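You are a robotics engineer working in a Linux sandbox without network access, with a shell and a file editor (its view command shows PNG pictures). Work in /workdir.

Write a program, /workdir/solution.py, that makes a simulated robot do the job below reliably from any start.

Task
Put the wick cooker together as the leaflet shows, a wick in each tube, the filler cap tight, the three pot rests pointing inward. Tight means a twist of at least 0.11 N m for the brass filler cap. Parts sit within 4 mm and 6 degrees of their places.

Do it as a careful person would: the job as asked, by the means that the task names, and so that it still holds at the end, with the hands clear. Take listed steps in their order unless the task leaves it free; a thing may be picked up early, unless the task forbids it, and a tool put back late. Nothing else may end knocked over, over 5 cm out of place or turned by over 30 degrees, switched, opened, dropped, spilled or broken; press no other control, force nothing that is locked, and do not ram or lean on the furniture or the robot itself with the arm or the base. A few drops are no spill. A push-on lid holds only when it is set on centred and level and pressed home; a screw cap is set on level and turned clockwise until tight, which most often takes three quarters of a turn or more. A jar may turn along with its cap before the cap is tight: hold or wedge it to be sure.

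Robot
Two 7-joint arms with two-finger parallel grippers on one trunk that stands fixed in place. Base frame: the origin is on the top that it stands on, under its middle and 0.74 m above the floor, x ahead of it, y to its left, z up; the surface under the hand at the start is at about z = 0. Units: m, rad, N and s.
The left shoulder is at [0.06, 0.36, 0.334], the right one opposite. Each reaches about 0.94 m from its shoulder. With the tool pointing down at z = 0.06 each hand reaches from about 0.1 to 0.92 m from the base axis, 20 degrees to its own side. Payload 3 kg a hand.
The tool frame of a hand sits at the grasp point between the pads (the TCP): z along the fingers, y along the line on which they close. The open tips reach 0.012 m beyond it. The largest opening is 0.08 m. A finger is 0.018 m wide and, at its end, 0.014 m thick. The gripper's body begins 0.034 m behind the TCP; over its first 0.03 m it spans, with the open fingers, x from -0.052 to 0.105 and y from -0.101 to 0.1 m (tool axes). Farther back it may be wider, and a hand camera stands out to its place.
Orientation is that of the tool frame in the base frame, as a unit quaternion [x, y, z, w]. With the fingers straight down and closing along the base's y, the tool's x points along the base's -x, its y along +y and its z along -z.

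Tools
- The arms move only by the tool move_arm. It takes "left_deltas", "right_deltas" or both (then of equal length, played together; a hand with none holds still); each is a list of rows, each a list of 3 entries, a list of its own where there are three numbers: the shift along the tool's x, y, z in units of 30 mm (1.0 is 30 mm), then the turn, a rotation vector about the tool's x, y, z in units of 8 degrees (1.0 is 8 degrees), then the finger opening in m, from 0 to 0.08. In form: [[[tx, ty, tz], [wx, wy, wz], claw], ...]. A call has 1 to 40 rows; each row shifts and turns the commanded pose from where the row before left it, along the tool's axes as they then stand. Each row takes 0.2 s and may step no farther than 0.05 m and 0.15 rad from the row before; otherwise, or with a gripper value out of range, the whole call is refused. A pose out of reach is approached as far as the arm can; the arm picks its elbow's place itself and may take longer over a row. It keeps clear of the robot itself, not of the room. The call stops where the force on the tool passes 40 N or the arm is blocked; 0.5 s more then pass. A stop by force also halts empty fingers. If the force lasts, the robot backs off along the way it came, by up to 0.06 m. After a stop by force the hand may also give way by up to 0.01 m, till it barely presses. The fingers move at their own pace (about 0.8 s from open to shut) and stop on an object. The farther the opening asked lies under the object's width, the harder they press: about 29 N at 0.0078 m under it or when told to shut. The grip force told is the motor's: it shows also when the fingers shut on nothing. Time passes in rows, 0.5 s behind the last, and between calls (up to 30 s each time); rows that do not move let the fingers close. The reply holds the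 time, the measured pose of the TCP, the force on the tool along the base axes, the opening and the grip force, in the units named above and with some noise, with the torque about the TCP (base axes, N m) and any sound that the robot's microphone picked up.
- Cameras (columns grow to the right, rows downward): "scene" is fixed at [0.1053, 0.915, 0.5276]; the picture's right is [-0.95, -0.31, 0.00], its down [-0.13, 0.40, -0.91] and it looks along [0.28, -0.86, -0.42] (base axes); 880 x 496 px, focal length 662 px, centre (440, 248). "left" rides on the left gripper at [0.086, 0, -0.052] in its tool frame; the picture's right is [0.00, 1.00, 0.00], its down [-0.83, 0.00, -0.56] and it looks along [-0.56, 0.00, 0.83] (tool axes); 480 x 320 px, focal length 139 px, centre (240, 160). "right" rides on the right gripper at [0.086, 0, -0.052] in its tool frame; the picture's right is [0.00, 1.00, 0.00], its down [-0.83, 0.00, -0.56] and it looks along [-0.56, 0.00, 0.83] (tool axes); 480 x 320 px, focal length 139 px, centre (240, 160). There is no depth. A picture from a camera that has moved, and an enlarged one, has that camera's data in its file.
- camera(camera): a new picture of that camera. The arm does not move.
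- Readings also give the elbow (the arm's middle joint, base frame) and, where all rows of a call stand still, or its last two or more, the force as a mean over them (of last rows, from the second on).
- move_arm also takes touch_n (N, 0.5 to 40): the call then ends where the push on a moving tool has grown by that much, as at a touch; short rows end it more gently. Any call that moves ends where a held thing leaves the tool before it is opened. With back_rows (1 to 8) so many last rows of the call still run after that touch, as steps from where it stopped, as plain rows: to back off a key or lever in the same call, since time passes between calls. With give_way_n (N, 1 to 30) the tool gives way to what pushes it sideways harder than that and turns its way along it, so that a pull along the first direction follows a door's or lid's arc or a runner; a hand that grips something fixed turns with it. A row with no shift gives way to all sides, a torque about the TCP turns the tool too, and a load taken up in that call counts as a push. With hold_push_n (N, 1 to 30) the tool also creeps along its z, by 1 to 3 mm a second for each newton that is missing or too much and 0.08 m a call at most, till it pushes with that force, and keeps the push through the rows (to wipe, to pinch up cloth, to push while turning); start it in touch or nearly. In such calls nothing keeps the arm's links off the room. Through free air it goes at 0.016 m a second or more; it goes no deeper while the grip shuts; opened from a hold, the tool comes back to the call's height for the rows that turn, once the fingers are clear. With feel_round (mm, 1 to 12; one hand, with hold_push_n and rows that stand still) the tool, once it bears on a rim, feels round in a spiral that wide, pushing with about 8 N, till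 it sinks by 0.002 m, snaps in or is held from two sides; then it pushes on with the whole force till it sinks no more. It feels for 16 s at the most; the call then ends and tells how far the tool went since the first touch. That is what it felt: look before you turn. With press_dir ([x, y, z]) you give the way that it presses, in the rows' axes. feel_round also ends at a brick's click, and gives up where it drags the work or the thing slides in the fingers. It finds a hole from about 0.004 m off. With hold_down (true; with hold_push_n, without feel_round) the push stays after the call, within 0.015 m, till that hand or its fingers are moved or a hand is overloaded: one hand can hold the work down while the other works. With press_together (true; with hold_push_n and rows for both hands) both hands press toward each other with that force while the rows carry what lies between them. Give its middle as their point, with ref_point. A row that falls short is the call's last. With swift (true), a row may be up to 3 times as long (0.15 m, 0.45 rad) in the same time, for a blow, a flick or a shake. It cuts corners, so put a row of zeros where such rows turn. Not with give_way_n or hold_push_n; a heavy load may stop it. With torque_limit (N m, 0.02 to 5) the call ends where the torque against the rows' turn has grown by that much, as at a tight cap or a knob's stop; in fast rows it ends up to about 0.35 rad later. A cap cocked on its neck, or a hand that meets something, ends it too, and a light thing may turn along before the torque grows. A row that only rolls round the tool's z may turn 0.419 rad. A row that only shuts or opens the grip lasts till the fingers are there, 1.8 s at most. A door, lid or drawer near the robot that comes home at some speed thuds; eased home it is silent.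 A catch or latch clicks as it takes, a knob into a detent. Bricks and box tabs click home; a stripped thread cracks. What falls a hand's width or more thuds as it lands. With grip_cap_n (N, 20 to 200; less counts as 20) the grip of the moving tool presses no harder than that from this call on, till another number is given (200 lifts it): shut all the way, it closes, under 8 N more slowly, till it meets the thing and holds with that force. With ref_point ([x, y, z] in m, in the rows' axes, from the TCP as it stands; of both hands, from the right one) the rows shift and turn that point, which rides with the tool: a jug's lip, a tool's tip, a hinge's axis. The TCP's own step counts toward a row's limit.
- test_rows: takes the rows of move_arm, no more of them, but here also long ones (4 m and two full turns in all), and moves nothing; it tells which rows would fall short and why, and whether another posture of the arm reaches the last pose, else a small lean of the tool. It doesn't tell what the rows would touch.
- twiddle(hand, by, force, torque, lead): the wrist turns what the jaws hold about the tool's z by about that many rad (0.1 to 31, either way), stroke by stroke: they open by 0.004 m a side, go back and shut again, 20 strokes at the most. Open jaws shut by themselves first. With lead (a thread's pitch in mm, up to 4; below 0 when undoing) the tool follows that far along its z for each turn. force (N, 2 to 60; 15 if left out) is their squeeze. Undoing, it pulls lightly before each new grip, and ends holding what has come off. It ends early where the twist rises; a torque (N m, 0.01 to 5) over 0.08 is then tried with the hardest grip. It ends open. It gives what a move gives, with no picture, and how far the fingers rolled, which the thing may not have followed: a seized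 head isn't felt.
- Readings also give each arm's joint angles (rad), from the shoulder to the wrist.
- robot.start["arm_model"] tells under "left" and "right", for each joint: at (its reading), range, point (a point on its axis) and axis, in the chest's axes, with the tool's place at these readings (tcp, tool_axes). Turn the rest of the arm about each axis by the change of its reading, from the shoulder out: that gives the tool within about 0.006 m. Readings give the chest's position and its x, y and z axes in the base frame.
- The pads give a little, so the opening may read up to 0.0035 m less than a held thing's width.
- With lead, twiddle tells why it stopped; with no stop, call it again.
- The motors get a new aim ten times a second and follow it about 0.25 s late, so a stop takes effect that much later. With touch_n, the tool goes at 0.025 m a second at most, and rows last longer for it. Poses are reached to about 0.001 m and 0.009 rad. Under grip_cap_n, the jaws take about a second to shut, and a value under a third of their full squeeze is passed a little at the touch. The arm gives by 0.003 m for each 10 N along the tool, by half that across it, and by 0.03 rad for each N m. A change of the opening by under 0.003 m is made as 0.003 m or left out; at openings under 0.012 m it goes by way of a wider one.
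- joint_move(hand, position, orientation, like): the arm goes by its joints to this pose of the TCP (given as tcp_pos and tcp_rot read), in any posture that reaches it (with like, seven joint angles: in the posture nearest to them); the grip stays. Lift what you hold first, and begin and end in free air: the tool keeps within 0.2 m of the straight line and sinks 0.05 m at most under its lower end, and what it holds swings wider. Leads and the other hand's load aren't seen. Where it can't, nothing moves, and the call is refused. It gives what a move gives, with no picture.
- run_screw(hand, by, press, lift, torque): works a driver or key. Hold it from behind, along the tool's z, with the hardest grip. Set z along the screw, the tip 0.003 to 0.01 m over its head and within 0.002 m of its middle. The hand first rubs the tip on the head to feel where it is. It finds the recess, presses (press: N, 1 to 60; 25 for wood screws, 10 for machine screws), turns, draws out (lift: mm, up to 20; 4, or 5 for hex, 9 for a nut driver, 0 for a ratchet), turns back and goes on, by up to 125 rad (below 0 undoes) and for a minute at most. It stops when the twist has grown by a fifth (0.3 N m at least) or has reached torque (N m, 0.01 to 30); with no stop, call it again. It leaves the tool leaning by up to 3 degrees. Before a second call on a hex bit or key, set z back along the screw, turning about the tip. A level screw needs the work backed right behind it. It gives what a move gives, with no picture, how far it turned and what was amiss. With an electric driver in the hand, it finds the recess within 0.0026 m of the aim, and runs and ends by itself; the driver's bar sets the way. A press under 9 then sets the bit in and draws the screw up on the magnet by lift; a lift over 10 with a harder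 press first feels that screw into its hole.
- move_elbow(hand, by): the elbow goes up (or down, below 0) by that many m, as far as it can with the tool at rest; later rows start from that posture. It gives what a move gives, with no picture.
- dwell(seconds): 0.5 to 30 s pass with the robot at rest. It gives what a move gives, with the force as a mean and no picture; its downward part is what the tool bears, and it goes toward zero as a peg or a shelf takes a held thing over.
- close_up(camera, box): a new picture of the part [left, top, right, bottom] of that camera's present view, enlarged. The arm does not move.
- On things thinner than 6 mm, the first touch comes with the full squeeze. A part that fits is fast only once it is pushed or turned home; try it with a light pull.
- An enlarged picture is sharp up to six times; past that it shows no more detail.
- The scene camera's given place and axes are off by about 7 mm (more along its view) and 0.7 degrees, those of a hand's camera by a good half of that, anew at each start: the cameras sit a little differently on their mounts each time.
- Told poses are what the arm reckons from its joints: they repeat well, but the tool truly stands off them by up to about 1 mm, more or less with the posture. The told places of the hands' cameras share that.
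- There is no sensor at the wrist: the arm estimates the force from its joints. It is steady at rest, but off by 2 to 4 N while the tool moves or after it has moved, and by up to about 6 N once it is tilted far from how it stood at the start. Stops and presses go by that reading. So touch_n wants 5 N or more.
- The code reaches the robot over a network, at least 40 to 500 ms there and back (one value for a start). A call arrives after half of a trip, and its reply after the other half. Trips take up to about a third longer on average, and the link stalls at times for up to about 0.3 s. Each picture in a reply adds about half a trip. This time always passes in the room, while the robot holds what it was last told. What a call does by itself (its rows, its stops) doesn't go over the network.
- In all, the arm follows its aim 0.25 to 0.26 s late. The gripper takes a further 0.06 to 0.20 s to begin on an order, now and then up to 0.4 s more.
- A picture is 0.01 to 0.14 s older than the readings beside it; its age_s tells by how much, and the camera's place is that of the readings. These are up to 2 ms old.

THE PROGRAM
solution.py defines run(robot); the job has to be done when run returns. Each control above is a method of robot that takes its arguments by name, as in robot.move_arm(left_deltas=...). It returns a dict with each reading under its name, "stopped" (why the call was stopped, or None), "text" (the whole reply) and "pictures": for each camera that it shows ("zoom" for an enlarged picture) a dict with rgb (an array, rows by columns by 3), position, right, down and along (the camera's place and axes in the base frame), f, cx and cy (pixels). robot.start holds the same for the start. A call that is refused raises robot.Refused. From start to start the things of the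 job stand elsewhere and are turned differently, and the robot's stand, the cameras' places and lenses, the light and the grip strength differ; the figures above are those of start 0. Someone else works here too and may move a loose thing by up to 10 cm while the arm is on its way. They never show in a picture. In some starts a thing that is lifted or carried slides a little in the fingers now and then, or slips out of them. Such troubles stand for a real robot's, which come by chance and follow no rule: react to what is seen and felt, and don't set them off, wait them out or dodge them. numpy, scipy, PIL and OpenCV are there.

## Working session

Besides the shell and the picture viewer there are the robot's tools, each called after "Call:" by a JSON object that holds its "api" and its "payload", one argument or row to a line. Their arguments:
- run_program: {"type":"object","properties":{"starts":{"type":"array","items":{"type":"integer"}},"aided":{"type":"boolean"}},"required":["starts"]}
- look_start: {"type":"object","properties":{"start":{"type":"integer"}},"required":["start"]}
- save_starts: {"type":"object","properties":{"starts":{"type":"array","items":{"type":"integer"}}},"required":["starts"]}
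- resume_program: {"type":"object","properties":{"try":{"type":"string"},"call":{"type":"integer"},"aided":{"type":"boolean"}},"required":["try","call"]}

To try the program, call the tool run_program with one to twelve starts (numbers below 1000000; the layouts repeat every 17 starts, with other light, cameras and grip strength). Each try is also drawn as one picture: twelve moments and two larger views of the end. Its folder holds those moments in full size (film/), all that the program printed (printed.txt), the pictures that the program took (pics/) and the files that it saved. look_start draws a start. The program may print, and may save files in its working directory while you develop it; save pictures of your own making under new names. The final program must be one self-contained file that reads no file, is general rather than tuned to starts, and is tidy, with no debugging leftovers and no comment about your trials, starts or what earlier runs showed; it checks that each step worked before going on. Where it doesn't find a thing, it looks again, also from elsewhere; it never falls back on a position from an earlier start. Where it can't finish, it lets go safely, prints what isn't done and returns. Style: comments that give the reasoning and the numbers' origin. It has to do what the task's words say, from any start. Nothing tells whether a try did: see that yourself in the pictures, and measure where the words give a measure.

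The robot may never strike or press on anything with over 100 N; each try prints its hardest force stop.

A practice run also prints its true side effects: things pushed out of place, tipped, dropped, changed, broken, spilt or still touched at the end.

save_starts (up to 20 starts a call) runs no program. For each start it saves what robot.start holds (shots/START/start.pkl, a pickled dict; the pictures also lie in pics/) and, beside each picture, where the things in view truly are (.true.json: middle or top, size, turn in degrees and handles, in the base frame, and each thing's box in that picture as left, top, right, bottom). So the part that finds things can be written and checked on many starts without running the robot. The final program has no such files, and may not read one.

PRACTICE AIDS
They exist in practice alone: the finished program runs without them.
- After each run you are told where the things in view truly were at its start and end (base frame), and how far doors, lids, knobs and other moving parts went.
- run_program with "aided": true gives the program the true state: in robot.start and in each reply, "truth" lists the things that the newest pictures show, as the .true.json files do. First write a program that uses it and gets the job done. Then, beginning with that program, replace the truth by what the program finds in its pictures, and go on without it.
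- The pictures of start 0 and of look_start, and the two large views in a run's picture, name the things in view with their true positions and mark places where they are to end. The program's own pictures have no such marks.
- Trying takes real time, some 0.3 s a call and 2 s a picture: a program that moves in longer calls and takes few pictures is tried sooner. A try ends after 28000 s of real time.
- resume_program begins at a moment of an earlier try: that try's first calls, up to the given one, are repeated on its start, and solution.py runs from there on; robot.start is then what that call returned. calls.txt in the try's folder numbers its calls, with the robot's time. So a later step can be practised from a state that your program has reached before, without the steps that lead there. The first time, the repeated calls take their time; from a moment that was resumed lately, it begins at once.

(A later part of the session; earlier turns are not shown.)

```bash
cd /workdir && cat src/c_parts.py src/d_see.py
```

```text
# ----------------------------------------------------------------------------------------------
# The kit. Sizes are in metres, measured in close-up pictures. A part's frame has its origin in
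# the middle of its foot and z along its axis; a rest's x points along its arm, the tank's x at
# its filler neck.
# ----------------------------------------------------------------------------------------------
class Shape:
    """A part as the edges that a camera sees of it, and as points that a hand has to keep off."""

    def __init__(self, height, radius):
        self.height, self.radius = height, radius
        self.creases = np.zeros((0, 13))  # point, direction, the two faces' normals, always visible
        self.barrels = []
        self.screens = []  # cylinders that block the sight: middle, radius, low, high, hollow
        self.skin = np.zeros((0, 3))

    def crease(self, points, along, first_face, second_face, marked):
        """Add edge points. A marked edge shows against the part itself, any other only in outline."""
        columns = np.broadcast_arrays(points, along, first_face, second_face)
        self.creases = np.vstack([self.creases, np.c_[np.hstack(columns), np.full(len(points), marked)]])

    def ring(self, radius, z, face=UP, marked=True, at=(0., 0., 0.)):
        out = heading(np.linspace(0, 2 * np.pi, int(16 + 900 * radius), endpoint=False))
        self.crease(at + radius * out + z * UP, np.cross(UP, out), face, out, marked)
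        return self

    def line(self, first, last, first_face=UP, second_face=UP, marked=True, pitch=.003):
        count = int(np.linalg.norm(last - first) / pitch) + 2
        shares = np.linspace(0, 1, count + 2)[1:-1, None]
        self.crease(first + shares * (last - first), unit(last - first), first_face, second_face, marked)

    def loop(self, pose, half_x, half_y, pitch=.003):
        corners = pose(np.array([[1, 1, 0], [-1, 1, 0], [-1, -1, 0], [1, -1, 0]]) * [half_x, half_y, 0])
        for first, last in zip(corners, np.roll(corners, 1, 0)):
            self.line(first, last, pitch=pitch)

    def drum(self, radius, low, high, marked=False, hollow=False):
        """A cylinder, with `marked` for its top edge."""
        self.barrels.append((radius, low, high))
        self.screens.append((np.zeros(3), radius, low, high, hollow))
        return self.ring(radius, high, UP, marked).ring(radius, low, -UP, False).bulk(radius, low, high)

    def bulk(self, radius, low, high, at=(0., 0., 0.)):
        """Points on a cylinder's wall, close enough together that no finger passes between them."""
        around = radius * heading(np.linspace(0, 2 * np.pi, int(6 + 1200 * radius), endpoint=False))
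        levels = np.linspace(high, low, int((high - low) / .012) + 1)
        self.skin = np.vstack([self.skin] + [at + around + z * UP for z in levels])
        return self

    def edges(self, eye):
        """Points on the edges that show from `eye`, and the edges' directions."""
        point, along, first, second = np.split(self.creases[:, :12], 4, axis=1)
        facing = np.array([np.sum(face * (eye - point), 1) > 0 for face in (first, second)])
        shown = np.where(self.creases[:, 12] > 0, facing.any(0), facing[0] != facing[1])
        points, directions = [point[shown]], [along[shown]]
        for radius, low, high in self.barrels:
            if np.hypot(*eye[:2]) > 1.2 * radius:
                levels = np.linspace(low, high, int((high - low) / .003) + 3)[1:-1, None] * UP
                for side in (1, -1):
                    grazing = np.arctan2(eye[1], eye[0]) + side * np.arccos(radius / np.hypot(*eye[:2]))
                    points.append(radius * heading(grazing) + levels)
                    directions.append(np.tile(UP, (len(levels), 1)))
        return np.vstack(points), np.vstack(directions)

    def hides(self, points, eye):
        """Which points the part hides from the eye, all in its own frame."""
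        ray = eye - points
        rise = np.where(np.abs(ray[..., 2]) < 1e-9, 1e-9, ray[..., 2])
        hidden = np.zeros(rise.shape, bool)
        for middle, radius, low, high, hollow in self.screens:
            start, flat = (points - middle)[..., :2], ray[..., :2]
            # The stretch of each ray that lies between the cylinder's foot and top.
            first, last = np.clip(np.sort([(z - points[..., 2]) / rise for z in (low, high)], 0), .015, 1)
            nearest = np.clip(-np.sum(start * flat, -1) / (np.sum(flat**2, -1) + 1e-12), first, last)
            inside = [np.linalg.norm(start + t[..., None] * flat, axis=-1) < radius for t in (nearest, first, last)]
            hidden |= (last > first) & inside[0] & ~(hollow & inside[1] & inside[2])
        return hidden


def sleeve_shape(inner, outer, height):
    return Shape(height, outer).drum(outer, 0, height, marked=True, hollow=True).ring(inner, height)


def rest_shape():
    """A flat iron angle, 5 mm thick: a leg 12 mm wide and a tapering arm."""
    shape = Shape(.128, .04)
    corners = np.array([[-6, 0, 0], [6, 0, 0], [6, 0, 110], [40, 0, 116], [40, 0, 128], [-6, 0, 128]]) / 1000
    for first, last in zip(corners, np.roll(corners, -1, 0)):
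        for face in np.array([[0., 1., 0.], [0., -1., 0.]]):
            out = unit(np.cross([0, 1, 0], first - last))
            shape.line(first + .0025 * face, last + .0025 * face, face, -out, marked=False)
    shape.skin = np.vstack([shape.creases[::2, :3], corners])
    shape.screens = [(np.array([x, 0, 0]), .006, .112 * (x > 0), .128, False) for x in (0, .012, .023, .034)]
    return shape


BOARD_TOP, BOARD_HALF = .008, np.array([.15, .36])
TANK_TOP, PLATE_TOP, TUBE_TOP, SOCKET_TOP, NECK_TOP = .055, .065, .108, .085, .0695
TUBE_BORE = .00525
NECK = np.array([.087, 0., 0.])
TUBES = .038 * heading(np.radians([30, 90, 150, 210, 270, 330]))
SOCKETS = [Pose(.085 * heading(angle), turn(UP * (angle + np.pi))) for angle in np.radians([60, 180, 300])]


def tank_shape():
    shape = Shape(TUBE_TOP, .106).ring(.007, NECK_TOP, at=NECK).bulk(.01, NECK_TOP, NECK_TOP, NECK)
    for tube in TUBES:
        shape.ring(TUBE_BORE, TUBE_TOP, at=tube).ring(.0075, TUBE_TOP, at=tube).bulk(.0075, PLATE_TOP, TUBE_TOP, tube)
    shape.screens = [(tube, .0075, PLATE_TOP, TUBE_TOP, False) for tube in TUBES]
    shape.screens.append((np.zeros(3), .102, 0, TANK_TOP, False))
    for socket in SOCKETS:
        shape.loop(socket.shifted(SOCKET_TOP * UP), .0073, .0038)
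        shape.loop(socket.shifted(SOCKET_TOP * UP), .0095, .006)
        shape.bulk(.01, TANK_TOP, SOCKET_TOP, socket.p)
    shape.ring(.0625, .0625, marked=False).ring(.0625, TANK_TOP, -UP, marked=False)
    shape.ring(.102, TANK_TOP, marked=False)
    for radius in np.arange(.102, 0, -.016):
        shape.bulk(radius, *2 * [TANK_TOP if radius > .0625 else PLATE_TOP + .009 * (radius < .025)])
    return shape.bulk(.106, 0, .048)


def board_shape():
    shape = Shape(BOARD_TOP, .39)
    shape.loop(Pose(BOARD_TOP * UP), *BOARD_HALF, pitch=.012)
    return shape


SHAPES = {
    'board': board_shape(),
    'tank': tank_shape(),
    'cap': Shape(.016, .0134).drum(.0133, .0008, .0158, marked=True).bulk(.006, .016, .016),
    'wick': Shape(.066, .0045).drum(.0045, .0015, .0647).ring(.003, .066, marked=False),
    'narrow': sleeve_shape(.0264, .0289, .0845),
    'wide': sleeve_shape(.0472, .0495, .0845),
    'shield': sleeve_shape(.064, .0663, .092),
    'spreader': Shape(.026, .03).drum(.03, .0097, .0115).drum(.007, .014, .026, marked=True).bulk(.018, .0115, .0115),
    'rest': rest_shape(),
}


class Part:
    """A thing of the job, and where it was last seen."""

    def __init__(self, kind, pose):
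        self.kind, self.shape, self.pose = kind, SHAPES[kind], pose
        self.seat = None  # its pose in the tank's frame, once it is mounted

    def middle(self):
        return self.pose(self.shape.height / 2 * UP)

    def skin(self):
        return self.pose(self.shape.skin)

    def sketch(self):
        return self.skin()[::len(self.shape.skin) // 20 + 1]

    def hides(self, points, eye):
        own = self.pose.inverse()
        return self.shape.hides(own(points), own(eye))
# ----------------------------------------------------------------------------------------------
# Seeing
# ----------------------------------------------------------------------------------------------
def camera_pose(picture):
    axes = np.array([picture['right'], picture['down'], picture['along']]).T
    return Pose(picture['position'], Rotation.from_matrix(axes).as_matrix())


class View:
    """A picture of a hand's camera, with what is needed to look up points of the room in it."""

    def __init__(self, picture, arm):
        self.arm, self.opening = arm, arm.width
        # The camera's axes are told more finely than the tool's. Its place, though, lies up to 1 mm off
        # what the tool's readings imply, and those are what the arm is steered by.
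        self.tool = Pose(arm.tool.p, camera_pose(picture).R @ arm.eye.R.T)
        self.told = self.tool @ arm.eye
        self.f, self.centre = picture['f'], np.array([picture['cx'], picture['cy']]) - .5
        # In logarithms a colour cast or a shadow is a mere offset; the 6 keeps the grain of black in bounds.
        self.logs = cv2.GaussianBlur(np.log(picture['rgb'].astype(np.float32) + 6), (0, 0), .6)

    def camera(self, mount=None):
        mount = self.arm.mount if mount is None else mount
        return self.told @ Pose(mount[:3], turn(mount[3:]))

    def pixels(self, points, mount=None):
        local = self.camera(mount).inverse()(points)
        return self.centre + self.f * local[..., :2] / np.maximum(local[..., 2:], .005)

    def sample(self, points):
        at = self.pixels(points).astype(np.float32)
        return cv2.remap(self.logs, at, None, cv2.INTER_LINEAR, borderMode=cv2.BORDER_REPLICATE)

    def shows(self, points):
        """Which points lie in the picture and not behind the fingers or the palm."""
        at = self.pixels(points)
        shown = np.all((at > 2) & (at < np.array(self.logs.shape[1::-1]) - 3), -1)
        eye = self.tool.inverse()(self.camera().p)
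        ray = self.tool.inverse()(points) - eye
        for x in (.01, 0., -.01):  # the fingers' front, middle and back
            share = (x - eye[0]) / np.minimum(ray[..., 0], -1e-6)
            side, z = np.abs(eye[1] + share * ray[..., 1]) - self.opening / 2, eye[2] + share * ray[..., 2]
            above_pad = np.maximum(-.007 - z, 0)
            finger = (z < .0135) & (side > .2 * above_pad - .001) & (side < .016 + .6 * above_pad)
            shown &= ~((share < 1.1) & (finger | (z < -.031)))
        return shown

    def edge_offsets(self, points, along, reach):
        """Search across each model edge: the way searched, how far along it an edge lies, and its contrast."""
        ray = points - self.camera().p
        across = unit(np.cross(along, ray))
        pixel = np.median(ray @ self.camera().R[:, 2]) / self.f
        reach = max(reach, 2.5 * pixel)
        step = max(pixel / 2, reach / 16)
        offsets = step * np.arange(-int(reach / step) - 3, int(reach / step) + 4)
        strip = points[:, None] + offsets[:, None] * across[:, None]
        profile = sum(np.exp(self.sample(strip + k * min(2 * pixel, .0007) * along[:, None])) for k in (-1, 0, 1))
        profile /= profile.mean(1, keepdims=True)  # logarithms would pull a blurred edge to its dark side
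        contrast = np.linalg.norm(profile[:, 4:] + profile[:, 3:-1] - profile[:, 1:-3] - profile[:, :-4], axis=2) / 2
        before, here, after, offsets = contrast[:, :-2], contrast[:, 1:-1], contrast[:, 2:], offsets[3:-3]
        merit = (here >= np.maximum(before, after)) * np.sqrt(here) * np.exp(-1.5 * (offsets / reach)**2)
        best = np.arange(len(points)), merit.argmax(1)
        before, here, after = before[best], here[best], after[best]
        vertex = np.clip(.5 * (after - before) / np.maximum(2 * here - before - after, 1e-6), -.5, .5)
        return across, offsets[best[1]] + step * vertex, here * (merit[best] > 0), pixel


class Fit:
    """Draws a part's outline onto the edges in some views.

    `slack` is how far the part's pose may be off: three shifts and three turns in `frame`. Edges that
    `others` hide are left out. `support` is the share of the outline that the pictures bear out.
    """

    def __init__(self, part, views, slack, frame=None, others=()):
        self.part, self.views, self.slack = part, views, np.maximum(slack, 1e-7)
        self.frame = frame or Pose(part.middle())
        self.others = [other for other in others if other is not part]
        self.change, self.support = np.zeros(6), 0.

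    def pose(self, change=None):
        change = self.change if change is None else change
        return self.frame @ Pose(change[:3], turn(change[3:])) @ self.frame.inverse() @ self.part.pose

    def outline(self, view, pose):
        eye = view.camera().p
        points, along = self.part.shape.edges(pose.inverse()(eye))
        used = view.shows(pose(points))
        for other in self.others:
            used &= ~other.hides(pose(points), eye)
        return view, points[used], along[used]

    def descend(self, change, reach):
        """Follow the nearest edges from this start, looking ever less far; keep the result if it is the best."""
        borne = []
        for scale in np.geomspace(reach, .0007, 4):
            outlines = [self.outline(view, self.pose(change)) for view in self.views]
            for _ in range(2):
                pose, borne = self.pose(change), []
                normal, pull = np.diag(self.slack**-2.), -change * self.slack**-2.
                for view, points, along in (outline for outline in outlines if len(outline[1]) > 8):
                    across, offset, contrast, pixel = view.edge_offsets(pose(points), along @ pose.R.T, scale)
                    spread = max(scale / 3, pixel * .7)
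                    # Grain gives contrasts up to .03; neighbouring points err alike, hence the 2 in the weight.
                    found = ramp(contrast, .03, .1)
                    weight = found / (1 + (offset / spread)**2)**2 / (2 * spread)**2
                    J = np.c_[across @ self.frame.R, np.cross(pose(points) - self.frame(change[:3]), across) @ self.frame.R]
                    normal, pull = normal + J.T @ (J * weight[:, None]), pull + J.T @ (weight * offset)
                    borne.append(found * (np.abs(offset) < max(.0005, pixel)))
                change = change + np.linalg.solve(normal, pull)
        support = np.concatenate(borne).mean() if borne else 0.
        if support > self.support + .01:
            self.change, self.support = change, support
        return self

    def search(self, reach=.004):
        """Try starts all over the slack, then hop by a wall's thickness: a rim has two edges to mistake."""
        self.descend(np.zeros(6), reach)
        hops = np.r_[np.minimum(self.slack[:3], .0023), np.zeros(3)]
        for steps, scale in ((self.slack * 1.5, reach), (hops, .0015), (hops, .0015)):
            best = self.change
            for step in np.r_[np.diag(steps), -np.diag(steps)]:
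                if self.support < .87 and np.abs(step * [1, 1, 1, .05, .05, .05]).max() > .002:
                    self.descend(best + step, scale)
            if scale < reach and best is self.change:
                break
        return self


def tint(view, logs):
    """Red and blue against green, and lightness against the board, with the camera's cast taken out."""
    red, green, blue = np.moveaxis(logs - view.arm.cast, -1, 0)
    return red - green, blue - green, green


# What the things measure as (red, blue, light): board (-.3, .33, 0), bench (0, -.11, .5), enamel
# (-.5, -.2, any), brass (.22, -.9, any), cotton (0, 0, .5), iron (0, 0, -.5), or (-.2, .25, -.9) where it mirrors the board.
BOARD_LOGS = np.array([-.3, 0., .33])
COLOURS = {
    'blue': lambda red, blue, light: ramp(blue - red, .35, .5),
    'green': lambda red, blue, light: ramp(-red, .08, .18) * ramp(blue, .08, -.02),
    'brass': lambda red, blue, light: ramp(-blue - red, .3, .5) * ramp(red, -.08, .05),
    'cotton': lambda red, blue, light: ramp(light, -.1, .15) * ramp(np.abs(red), .22, .12) * ramp(blue, -.1, -.05),
    'iron': lambda red, blue, light: ramp(light + .7 * (np.abs(red) + np.abs(blue)), .05, -.2) * ramp(blue, -.15, -.05),
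}


def colour_cast(view):
    """The camera's cast and brightness, from the board, which is by far the largest blue thing."""
    blueness = view.logs[..., 2] - view.logs[..., 0]
    blue = (blueness > .4) & (view.logs[..., 2] - view.logs[..., 1] > .12)
    if blue.mean() < .01:
        raise Trouble('the blue board is not in sight')
    return np.median(view.logs[blue], 0) - BOARD_LOGS


class Chart:
    """The views redrawn as seen from straight above, level by level, where they agree on what is there."""

    def __init__(self, views, middle, half, pitch=.002):
        self.views, self.pitch = views, pitch
        xs, ys = (np.arange(m - h, m + h, pitch) for m, h in zip(middle, np.broadcast_to(half, 2)))
        self.grid = np.stack(np.meshgrid(xs, ys, [0.], indexing='ij'), -1)[:, :, 0]
        self.levels = {}

    def level(self, z):
        z = round(z, 3)
        if z not in self.levels:
            points = self.grid + z * UP
            self.levels[z] = [(view, view.sample(points), view.shows(points)) for view in self.views]
        return self.levels[z]

    def mean(self, z, measure):
        total = sum(measure(view, logs) * shown for view, logs, shown in self.level(z))
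        return total / np.maximum(sum(shown for _, _, shown in self.level(z)), min(1.5, len(self.views)))

    def colour(self, name, z):
        return self.mean(z, lambda view, logs: COLOURS[name](*tint(view, logs))).astype(np.float32)

    def grain(self, z):
        """Edges as complex numbers of twice their normal's angle, so that their sign drops out."""
        def measure(view, logs):
            slope = cv2.Sobel(logs, -1, 0, 1) + 1j * cv2.Sobel(logs, -1, 1, 0)
            square = (slope**2).sum(2)
            return square / (np.abs(square) + .6)
        return self.mean(z, measure)

    def gather(self, image, offsets, weights=1.):
        """The mean of the image over these offsets from every place."""
        cells = np.round(np.asarray(offsets)[:, :2] / self.pitch).astype(int)
        size = np.abs(cells).max()
        kernel = np.zeros((2 * size + 1, 2 * size + 1), np.float32)
        np.add.at(kernel, tuple((cells + size).T), weights / len(cells))
        return cv2.filter2D(image.astype(np.float32), -1, kernel, borderType=cv2.BORDER_CONSTANT)

    def peaks(self, score, least, apart, count):
        """The cells of the best scores, at least `apart` from each other."""
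        score = score.copy()
        for _ in range(count):
            cell = np.unravel_index(score.argmax(), score.shape)
            if score[cell] < least:
                return
            yield cell
            score[np.linalg.norm(self.grid - self.grid[cell], axis=2) < apart] = -1
```

```bash
cd /workdir && cat src/e_find.py src/f_room.py
```

```text
# ----------------------------------------------------------------------------------------------
# Finding things
# ----------------------------------------------------------------------------------------------
def circle(radius, count=48):
    return radius * heading(np.linspace(0, 2 * np.pi, count, endpoint=False))


def disc(radius):
    return np.r_[circle(radius, 16), circle(radius / 2, 8)]


def blob_score(chart, colour, levels, inside, outside):
    """How well a patch of this colour stands out at these heights. Squaring favours what all views agree on."""
    images = [chart.colour(colour, z)**2 for z in levels]
    return np.mean([chart.gather(image, inside) - chart.gather(image, outside) for image in images], 0)


def rim_score(chart, radius, z):
    """How much of a circle of this radius is drawn by edges that run along it."""
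    grain, around = chart.grain(z), circle(radius, 120)
    twice = np.exp(2j * np.arctan2(around[:, 1], around[:, 0]))
    score = chart.gather(grain.real, around, twice.real) + chart.gather(grain.imag, around, twice.imag)
    return cv2.GaussianBlur(score, (0, 0), .002 / chart.pitch)


def guesses(kind, chart, count):
    """Rough upright poses for a thing of this kind, the likeliest first."""
    shape = SHAPES[kind]
    top, yaws, least = BOARD_TOP + shape.height, np.zeros(1), .6
    if kind == 'board':
        yaws, least = np.radians(np.arange(-20, 21, 2)), .3
        border = shape.creases[:, :3]
        scores = [blob_score(chart, 'blue', [BOARD_TOP], (border * [.9, .96, 0]) @ spin.T, (border * [1.1, 1.04, 0]) @ spin.T)
                  for spin in turn(yaws[:, None] * UP)]
    elif kind == 'tank':
        least = .2
        scores = [blob_score(chart, 'green', [BOARD_TOP + TANK_TOP], np.r_[circle(.098), circle(.072)],
                             np.r_[circle(.106), circle(.058)])]
    elif kind == 'cap':
        scores, least = [blob_score(chart, 'brass', [top - .004], disc(.009), circle(.021))], .45
    elif kind == 'spreader':
        scores = [blob_score(chart, 'iron', [.018], disc(.023), circle(.038))]
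    elif kind == 'wick':
        scores = [blob_score(chart, 'cotton', top - np.array([.003, .013, .023]), disc(.003), circle(.009))]
    elif kind == 'rest':
        yaws, least = np.radians(np.arange(0, 360, 10)), .35
        leg = blob_score(chart, 'iron', top - np.array([.03, .05, .07]), disc(.003), circle(.014))
        arm = np.arange(0, .04, .002)[:, None] * [1, 0, 0]
        flanks = np.r_[arm + [0, .01, 0], arm - [0, .01, 0], [[.05, 0, 0]] * 8, [[-.016, 0, 0]] * 8]
        scores = [(leg + blob_score(chart, 'iron', [top - .004], arm @ spin.T, flanks @ spin.T)) / 2
                  for spin in turn(yaws[:, None] * UP)]
    else:
        least = .4
        scores = [np.max([rim_score(chart, shape.radius - .0013, top + z) for z in (-.008, -.002, .004)], 0)]
    scores = np.array(scores)
    for cell in chart.peaks(scores.max(0), least, .025, count):
        yaw = yaws[scores[:, cell[0], cell[1]].argmax()]
        yield Part(kind, Pose(chart.grid[cell] + BOARD_TOP * UP * (kind != 'board'), turn(UP * yaw)))


# How far (rad) a thing leans when it stands across the board's edge, or in its holder.
LEAN = {'cap': .3, 'spreader': .17, 'narrow': .14, 'wide': .1, 'shield': .07, 'wick': .02, 'rest': .025}


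def locate(part, views, others=(), reach=.005):
    """Fit a loose part near its rough pose. It is tilted about the feature that it was found by."""
    pivot = Pose(part.pose((.01 if part.kind == 'spreader' else part.shape.height) * UP))
    slack = [.004, .004, .003, LEAN[part.kind], LEAN[part.kind], .08 * (part.kind == 'rest')]
    free = Fit(part, views, slack, pivot, others).search(reach)
    found = free.pose()
    if part.kind == 'rest' or found.R[2, 2] < np.cos(.15):
        return free
    # A small tilt is hard to tell from none, and none is far more likely.
    upright = Part(part.kind, Pose(found(part.shape.height * UP) - part.shape.height * UP))
    level = Fit(upright, views, [.002, .002, .002, 0, 0, 0], others=[o for o in others if o is not part]).search(.002)
    return level if level.support > free.support - .08 else free


def tube_mouth(view, near):
    """The middle of the dark hole at `near`: it ends where the light is halfway up to that of the brass rim."""
    rays, radii = circle(1, 24), np.arange(.001, .009, .00005)
    for _ in range(5):
        light = np.exp(view.sample(near + radii[:, None] * rays[:, None])[..., 0])
        rim = radii[(light > (light.max(1) + light.min(1))[:, None] / 2).argmax(1)]
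        near = near + 1.6 * np.mean(rim[:, None] * rays, 0)
    return near if rim.std() < .0004 and .0035 < rim.mean() < .0062 else None  # blur makes a hole look smaller


def sight_tubes(view, middle):
    """Where the empty tubes' mouths seem to lie, to a camera that may stand a centimetre off."""
    def glint(view, logs):
        return COLOURS['brass'](*tint(view, logs)) * ramp(tint(view, logs)[2], -1, 0)

    chart = Chart([view], middle, .09, .001)
    brass = chart.mean(middle[2] + TUBE_TOP, glint)
    rings = cv2.dilate(chart.gather(brass, circle(.0064)) - chart.gather(brass, circle(.003)), np.ones((5, 5)))
    rings = cv2.blur(rings, (3, 3))
    stars = [TUBES @ turn(UP * angle).T for angle in np.radians(np.arange(0, 60, 1.5))]
    scores = np.array([chart.gather(rings, star) for star in stars])
    for cell in chart.peaks(scores.max(0), .1, 1, 1):
        star = chart.grid[cell] + stars[scores.argmax(0)[cell]] + (middle[2] + TUBE_TOP) * UP
        mouths = [tube_mouth(view, near) for near in star]
        return np.array([mouth for mouth in mouths if mouth is not None])
    return np.zeros((0, 3))


def solve_mount(views, middle):
    """The camera's shift and turn on its mount that make all views agree on the tubes, and the tank's pose."""
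    seen = [(view, sight_tubes(view, middle)) for view in views]
    seen = [(view, mouths) for view, mouths in seen if len(mouths) == 6]
    if len(seen) < 4:
        raise Trouble('the tubes could not be made out')
    spoke = seen[0][1][0] - seen[0][1].mean(0)
    first = Pose(middle, turn(UP * (np.arctan2(spoke[1], spoke[0]) - np.pi / 6)))
    sightings = []
    for view, mouths in seen:
        order = np.argmax(TUBES @ first.R.T @ (mouths - mouths.mean(0)).T, 1)
        sightings.append((view, view.pixels(mouths[order])))

    def placed(x):
        return Pose(first.p + x[6:9], first.R @ turn(UP * x[9]))

    def misses(x):
        mouths = placed(x)(TUBES + TUBE_TOP * UP)
        off = [(view.pixels(mouths, x[:6]) - pixels) * .15 / view.f / .0002 for view, pixels in sightings]
        return np.r_[np.ravel(off), x[:3] / .01, x[3:6] / .02, x[8] / .002]

    result = least_squares(misses, np.zeros(10), x_scale=.001)
    if result.fun[:-7].std() > 2:
        raise Trouble('the views of the tubes do not agree')
    return result.x[:6], placed(result.x)


def turn_tank(tank, views, others=()):
    """Fit the tank whichever way it is turned: brass shows at its neck, with the cap on or off."""
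    chart = Chart(views, tank.pose.p, .12)
    brass = chart.colour('brass', BOARD_TOP + NECK_TOP)
    brass = chart.gather(brass, np.r_[circle(.008), circle(.01)]) - chart.gather(brass, circle(.02))
    spokes = chart.grid - tank.pose.p
    fits = []
    for cell in chart.peaks(brass * (np.abs(np.linalg.norm(spokes[..., :2], axis=2) - NECK[0]) < .008), .12, .03, 3):
        turned = Part('tank', Pose(tank.pose.p, turn(UP * np.arctan2(spokes[cell][1], spokes[cell][0]))))
        # A fit that is a third of a turn off matches all but the neck, so the brass counts too.
        fits.append((Fit(turned, views, [.003, .003, .0005, 0, 0, .03], others=others).search(), brass[cell]))
    return max(fits, key=lambda pair: pair[0].support + .3 * pair[1], default=[None])[0]
# ----------------------------------------------------------------------------------------------
# Keeping clear
# ----------------------------------------------------------------------------------------------
# The hand as boxes in the tool frame: from (x, |y|, z) to (x, |y|, z). A finger's y counts from its pad.
FINGER = np.array([[-.009, 0, -.007, .009, .014, .012],
                   [-.011, .001, -.02, .011, .021, -.007],
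                   [-.011, .003, -.035, .011, .029, -.02]])
BODY = np.array([[-.022, -.102, -.06, .022, .102, -.034],  # the palm
                 [-.031, -.102, -.11, .031, .102, -.06],
                 [-.035, -.1, -.15, .035, .1, -.11],  # the flange, with its buttons and its cable
                 [-.045, -.03, -.2, .045, .03, -.11],
                 [-.03, -.045, -.2, .03, .045, -.11],
                 [-.054, -.018, -.087, -.03, .018, -.046],  # a box on the back of the hand
                 [.03, -.007, -.105, .085, .007, -.065],  # the camera's stalk
                 [.075, -.014, -.087, .11, .014, -.049]])  # the camera
TALLEST = .14  # a pot rest in its holder
TALLEST_LOOSE = .1  # the wind shield, as the tallest thing that someone may set down elsewhere


def corners(boxes):
    points = np.array([box[[x, y, z]] for box in boxes for x in (0, 3) for y in (1, 4) for z in (2, 5)])
    return np.r_[points, points * [1, -1, 1]]


def box_gap(boxes, points):
    """How far the nearest of these points is from the boxes; below 0 if one is inside."""
    folded = np.c_[points[:, 0], np.abs(points[:, 1]), points[:, 2]][:, None]
    out = np.maximum(boxes[:, :3] - folded, folded - boxes[:, 3:])
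    return np.min(np.linalg.norm(np.maximum(out, 0), axis=2) + np.minimum(out.max(2), 0), initial=1.)


def ball_gap(middles, radii, points):
    return np.min(np.linalg.norm(points[:, None] - middles, axis=2) - radii, initial=1.)


class Clearance:
    """How far an arm stays from all else, with the other arm parked.

    The fingers may touch `target`; nothing may go below `floor`.
    """

    def __init__(self, bench, arm, opening, target=None, floor=0.):
        self.bench, self.arm, self.floor = bench, arm, floor
        self.fingers, self.body = FINGER + [0, opening / 2, 0] * 2, BODY
        if arm.load and not target:
            skin = arm.hold(arm.load.shape.skin)
            low, high, wide = skin.min(0), skin.max(0), np.abs(skin[:, 1]).max()
            self.body = np.r_[BODY, [[low[0], -wide, low[2], high[0], wide, high[2]]]]
        other = bench.other(arm)
        skins = [thing.skin() for thing in bench.things() if thing not in (target, arm.load)]
        self.points = np.vstack(skins + [bench.holders, bench.parking(other)(corners(BODY))])
        self.target = target.skin() if target else np.zeros((0, 3))
        self.idle = other.links(other.postures([bench.parking(other)])[0])[0]
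        # Upright cylinders (middle, radius, top): the arms' feet and the trunk's mast.
        self.posts = [(each.pivots[0][:2], radius, top) for each in bench.arms for radius, top in ((.1, .2), (.07, .33))]
        self.posts.append((np.zeros(2), .06, 2.))

    def room(self, points):
        """The distance of points from the floor, the board, the walls and the leaflet, all placed from the board."""
        x, y, z = np.moveaxis(self.bench.board.inverse()(points), -1, 0)
        board = np.maximum.reduce([np.abs(x) - BOARD_HALF[0], np.abs(y) - BOARD_HALF[1], z - BOARD_TOP])
        leaflet = np.maximum.reduce([(z - 1.4 * (x - .163)) / 1.72, z - .27, np.abs(y) - .3])
        return np.minimum.reduce([z - self.floor, board, leaflet, .38 - x, y + .6])

    def gaps(self, joints):
        """For each posture, the gap of the fingers and that of the rest of the arm with what it carries."""
        tips, hull = corners(self.fingers), corners(self.body)
        radii = np.r_[np.zeros(len(hull)), ARM_RADII[4:]]
        gaps = []
        for p, R, links in zip(*self.arm.chain(joints)[2:], self.arm.links(joints)):
            outer = np.r_[hull @ R.T + p, links[4:]]
            reached = np.r_[outer[:len(hull)], links[-2:], [p]]
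            near = self.points[np.all((self.points > reached.min(0) - [.1, .1, .08]) & (self.points < reached.max(0) + .1), 1)]
            local = (near - p) @ R
            posts = [np.maximum(np.linalg.norm(outer[:, :2] - middle, axis=1) - radius, outer[:, 2] - top)
                     for middle, radius, top in self.posts]
            # The robot itself stops 2 to 4 cm short of its other arm.
            balls, sizes = np.r_[self.idle, links[:3]], np.r_[ARM_RADII + .025, ARM_RADII[:3]]
            apart = np.min(np.linalg.norm(outer[:, None] - balls, axis=2) - sizes, 1)
            room = self.room(outer) - .015 * (radii > 0)  # balls are a rough likeness of the wrist and elbow
            gaps.append((min(box_gap(self.fingers, local[np.abs(local).max(1) < .11]), self.room(tips @ R.T + p).min()),
                         min(box_gap(self.body, np.r_[local, (self.target - p) @ R]),
                             ball_gap(links[-2:], ARM_RADII[-2:], near),
                             np.min(np.minimum.reduce(posts + [apart, room]) - radii))))
        return np.array(gaps)


class Bench:
    """What is known of the work place, and moves that keep clear of it."""

    def __init__(self, arms):
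        self.arms = arms
        self.board = Pose([.36, 0, 0])  # a cautious stand-in until the board has been seen
        self.tank, self.parts = None, []
        self.holders = np.zeros((0, 3))
        self.floor = TALLEST  # ways across stay above this, since not all below is known

    def other(self, arm):
        return self.arms[arm is self.arms[0]]

    def things(self):
        for arm in self.arms:
            if arm.load:
                arm.load.pose = arm.tool @ arm.hold
        return self.parts + [self.tank] * bool(self.tank)

    def mounted(self):
        return [part for part in self.parts if part.seat]

    def move_tank(self, pose):
        self.tank.pose = pose
        for part in self.mounted():
            part.pose = pose @ part.seat

    def route(self, arm, goal, detours):
        """The lowest way to the goal: straight up, across by the joints, straight down."""
        clearance, ways = Clearance(self, arm, arm.jaw, floor=self.floor), []
        for detour in detours:
            for height in np.arange(.13, .47, .03):
                stops = [pose.shifted(max(height - pose.p[2], 0) * UP) for pose in [arm.aim] + detour + [goal]]
                joints, room = arm.postures(stops)
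                if arm.aim.p[2] >= height:
                    joints[0], room[0] = arm.joints, 1.
                if room.min() > 0 and clearance.gaps(joints[-1:]).min() > -.01:
                    path = np.vstack([np.linspace(first, last, 14) for first, last in zip(joints, joints[1:])])
                    gaps = clearance.gaps(path).min(1)
                    if gaps.min() > .015:
                        return stops, joints
                    if gaps.min() > min(0, gaps[0] - .001):
                        ways.append((gaps[1:].min() - .01 * height, stops, joints))
        if not ways:
            raise Trouble('there is no clear way for the %s arm' % arm.side)
        return max(ways, key=lambda way: way[0])[1:]  # near a wall or an arm's foot, no way is wide

    def follow(self, arm, stops, joints):
        if stops[0].p[2] > arm.aim.p[2] + .001:
            arm.go(stops[0])
        for pose, first, last in zip(stops[1:], joints, joints[1:]):
            # Short swings keep the robot to the path that was checked.
            postures = np.linspace(first, last, int(np.abs(last - first)[:6].max()) + 2)[1:]
            for waypoint, posture in zip(arm.poses(postures)[:-1] + [pose], postures):
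                arm.swing_to(waypoint, posture)

    def travel(self, arm, goal):
        """Go to a pose anywhere. The robot may refuse a swing that it finds too tight; then go by a wider way."""
        open_air = [Pose([.42, .8 * arm.pivots[0][1], .42], tool_rotation(0))]
        try:
            self.follow(arm, *self.route(arm, goal, [[], open_air]))
        except Refusal:
            self.follow(arm, *self.route(arm, goal, [open_air]))
        if arm.aim.p[2] > goal.p[2] + .001:
            arm.go(goal, .005, touch_n=10.)

    def parking(self, arm):
        """Where an arm waits for the other: the left one out to its side, the right one high up by the wall."""
        return Pose([.4, .7, .42] if arm.side == 'left' else [.45, self.board.p[1] - .43, .6], tool_rotation(0))

    def park(self, arm):
        if np.linalg.norm(arm.aim.p - self.parking(arm).p) > .02:
            self.travel(arm, self.parking(arm))

    def take_turn(self, arm):
        self.park(self.other(arm))

    def hidden(self, points, eyes, subject=None):
        """For each eye, the share of these points that things other than the subject hide."""
        hidden = np.zeros((len(eyes), len(points)), bool)
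        for thing in self.things():
            if thing is not subject and not any(thing is arm.load for arm in self.arms):
                hidden |= thing.hides(points[None], np.array(eyes)[:, None])
        return hidden.mean(1)

    def viewpoints(self, arm, middle, distance):
        """Tool poses in reach from which the camera has `middle` in sight, clear of the fingertips."""
        poses = []
        # The tool leans back by the first angle; the second is that from the fingers' axis to the line of sight.
        for lean, off_axis in np.radians([(0, 28), (-45, 17)]):
            for yaw in np.radians(np.arange(0, 360, 15)):
                R = tool_rotation(yaw, lean)
                sight = R @ [-np.sin(off_axis), 0, np.cos(off_axis)]
                poses += [Pose(middle - scale * distance * sight - R @ arm.eye.p, R) for scale in (1, 1.25, 1.6)]
        poses = [pose for pose in poses if pose.p[2] > self.floor + .028]
        joints, room = arm.postures(poses)
        return [pose for pose, spare in zip(poses, room) if spare > .1], joints[room > .1]

    def look(self, arm, points, distance, count=1, subject=None, unlike=()):
        """Pictures of these points from `count` sides, which also differ from the eyes in `unlike`."""
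        self.take_turn(arm)
        middle = (points.min(0) + points.max(0)) / 2
        poses, joints = self.viewpoints(arm, middle, distance)
        views, unlike = [], [unit(eye - middle) for eye in unlike]
        if not poses:
            return views
        eyes = np.array([pose(arm.eye.p) for pose in poses])
        steepness = np.array([pose.R[2, 2] for pose in poses])
        cost = 8 * np.linalg.norm(eyes - middle, axis=1) / distance
        if subject:
            cost += 10 * self.hidden(subject.sketch(), eyes, subject)
        clearance, failures = Clearance(self, arm, arm.jaw, floor=self.floor), 0
        while len(views) < count and np.isfinite(cost).any() and failures < 4:
            apart = [np.linalg.norm(unit(eyes - middle) - way, axis=1) for way in unlike]
            apart = np.min(apart + [np.full(len(eyes), .7)], 0)
            # The same wrist angle in every view would leave a camera's mount poorly known.
            alike = sum(.5 * (np.abs(steepness - view.tool.R[2, 2]) < .05) for view in views)
            best = np.argmin(cost + .5 * np.linalg.norm(joints - arm.joints, axis=1) - 8 * apart + alike)
            cost[best] = np.inf
            if clearance.gaps(joints[best, None]).min() > .016:
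                try:
                    self.travel(arm, poses[best])
                except Trouble:
                    failures += 1
                    continue
                views.append(arm.picture(points))
                unlike.append(unit(eyes[best] - middle))
        return views
```

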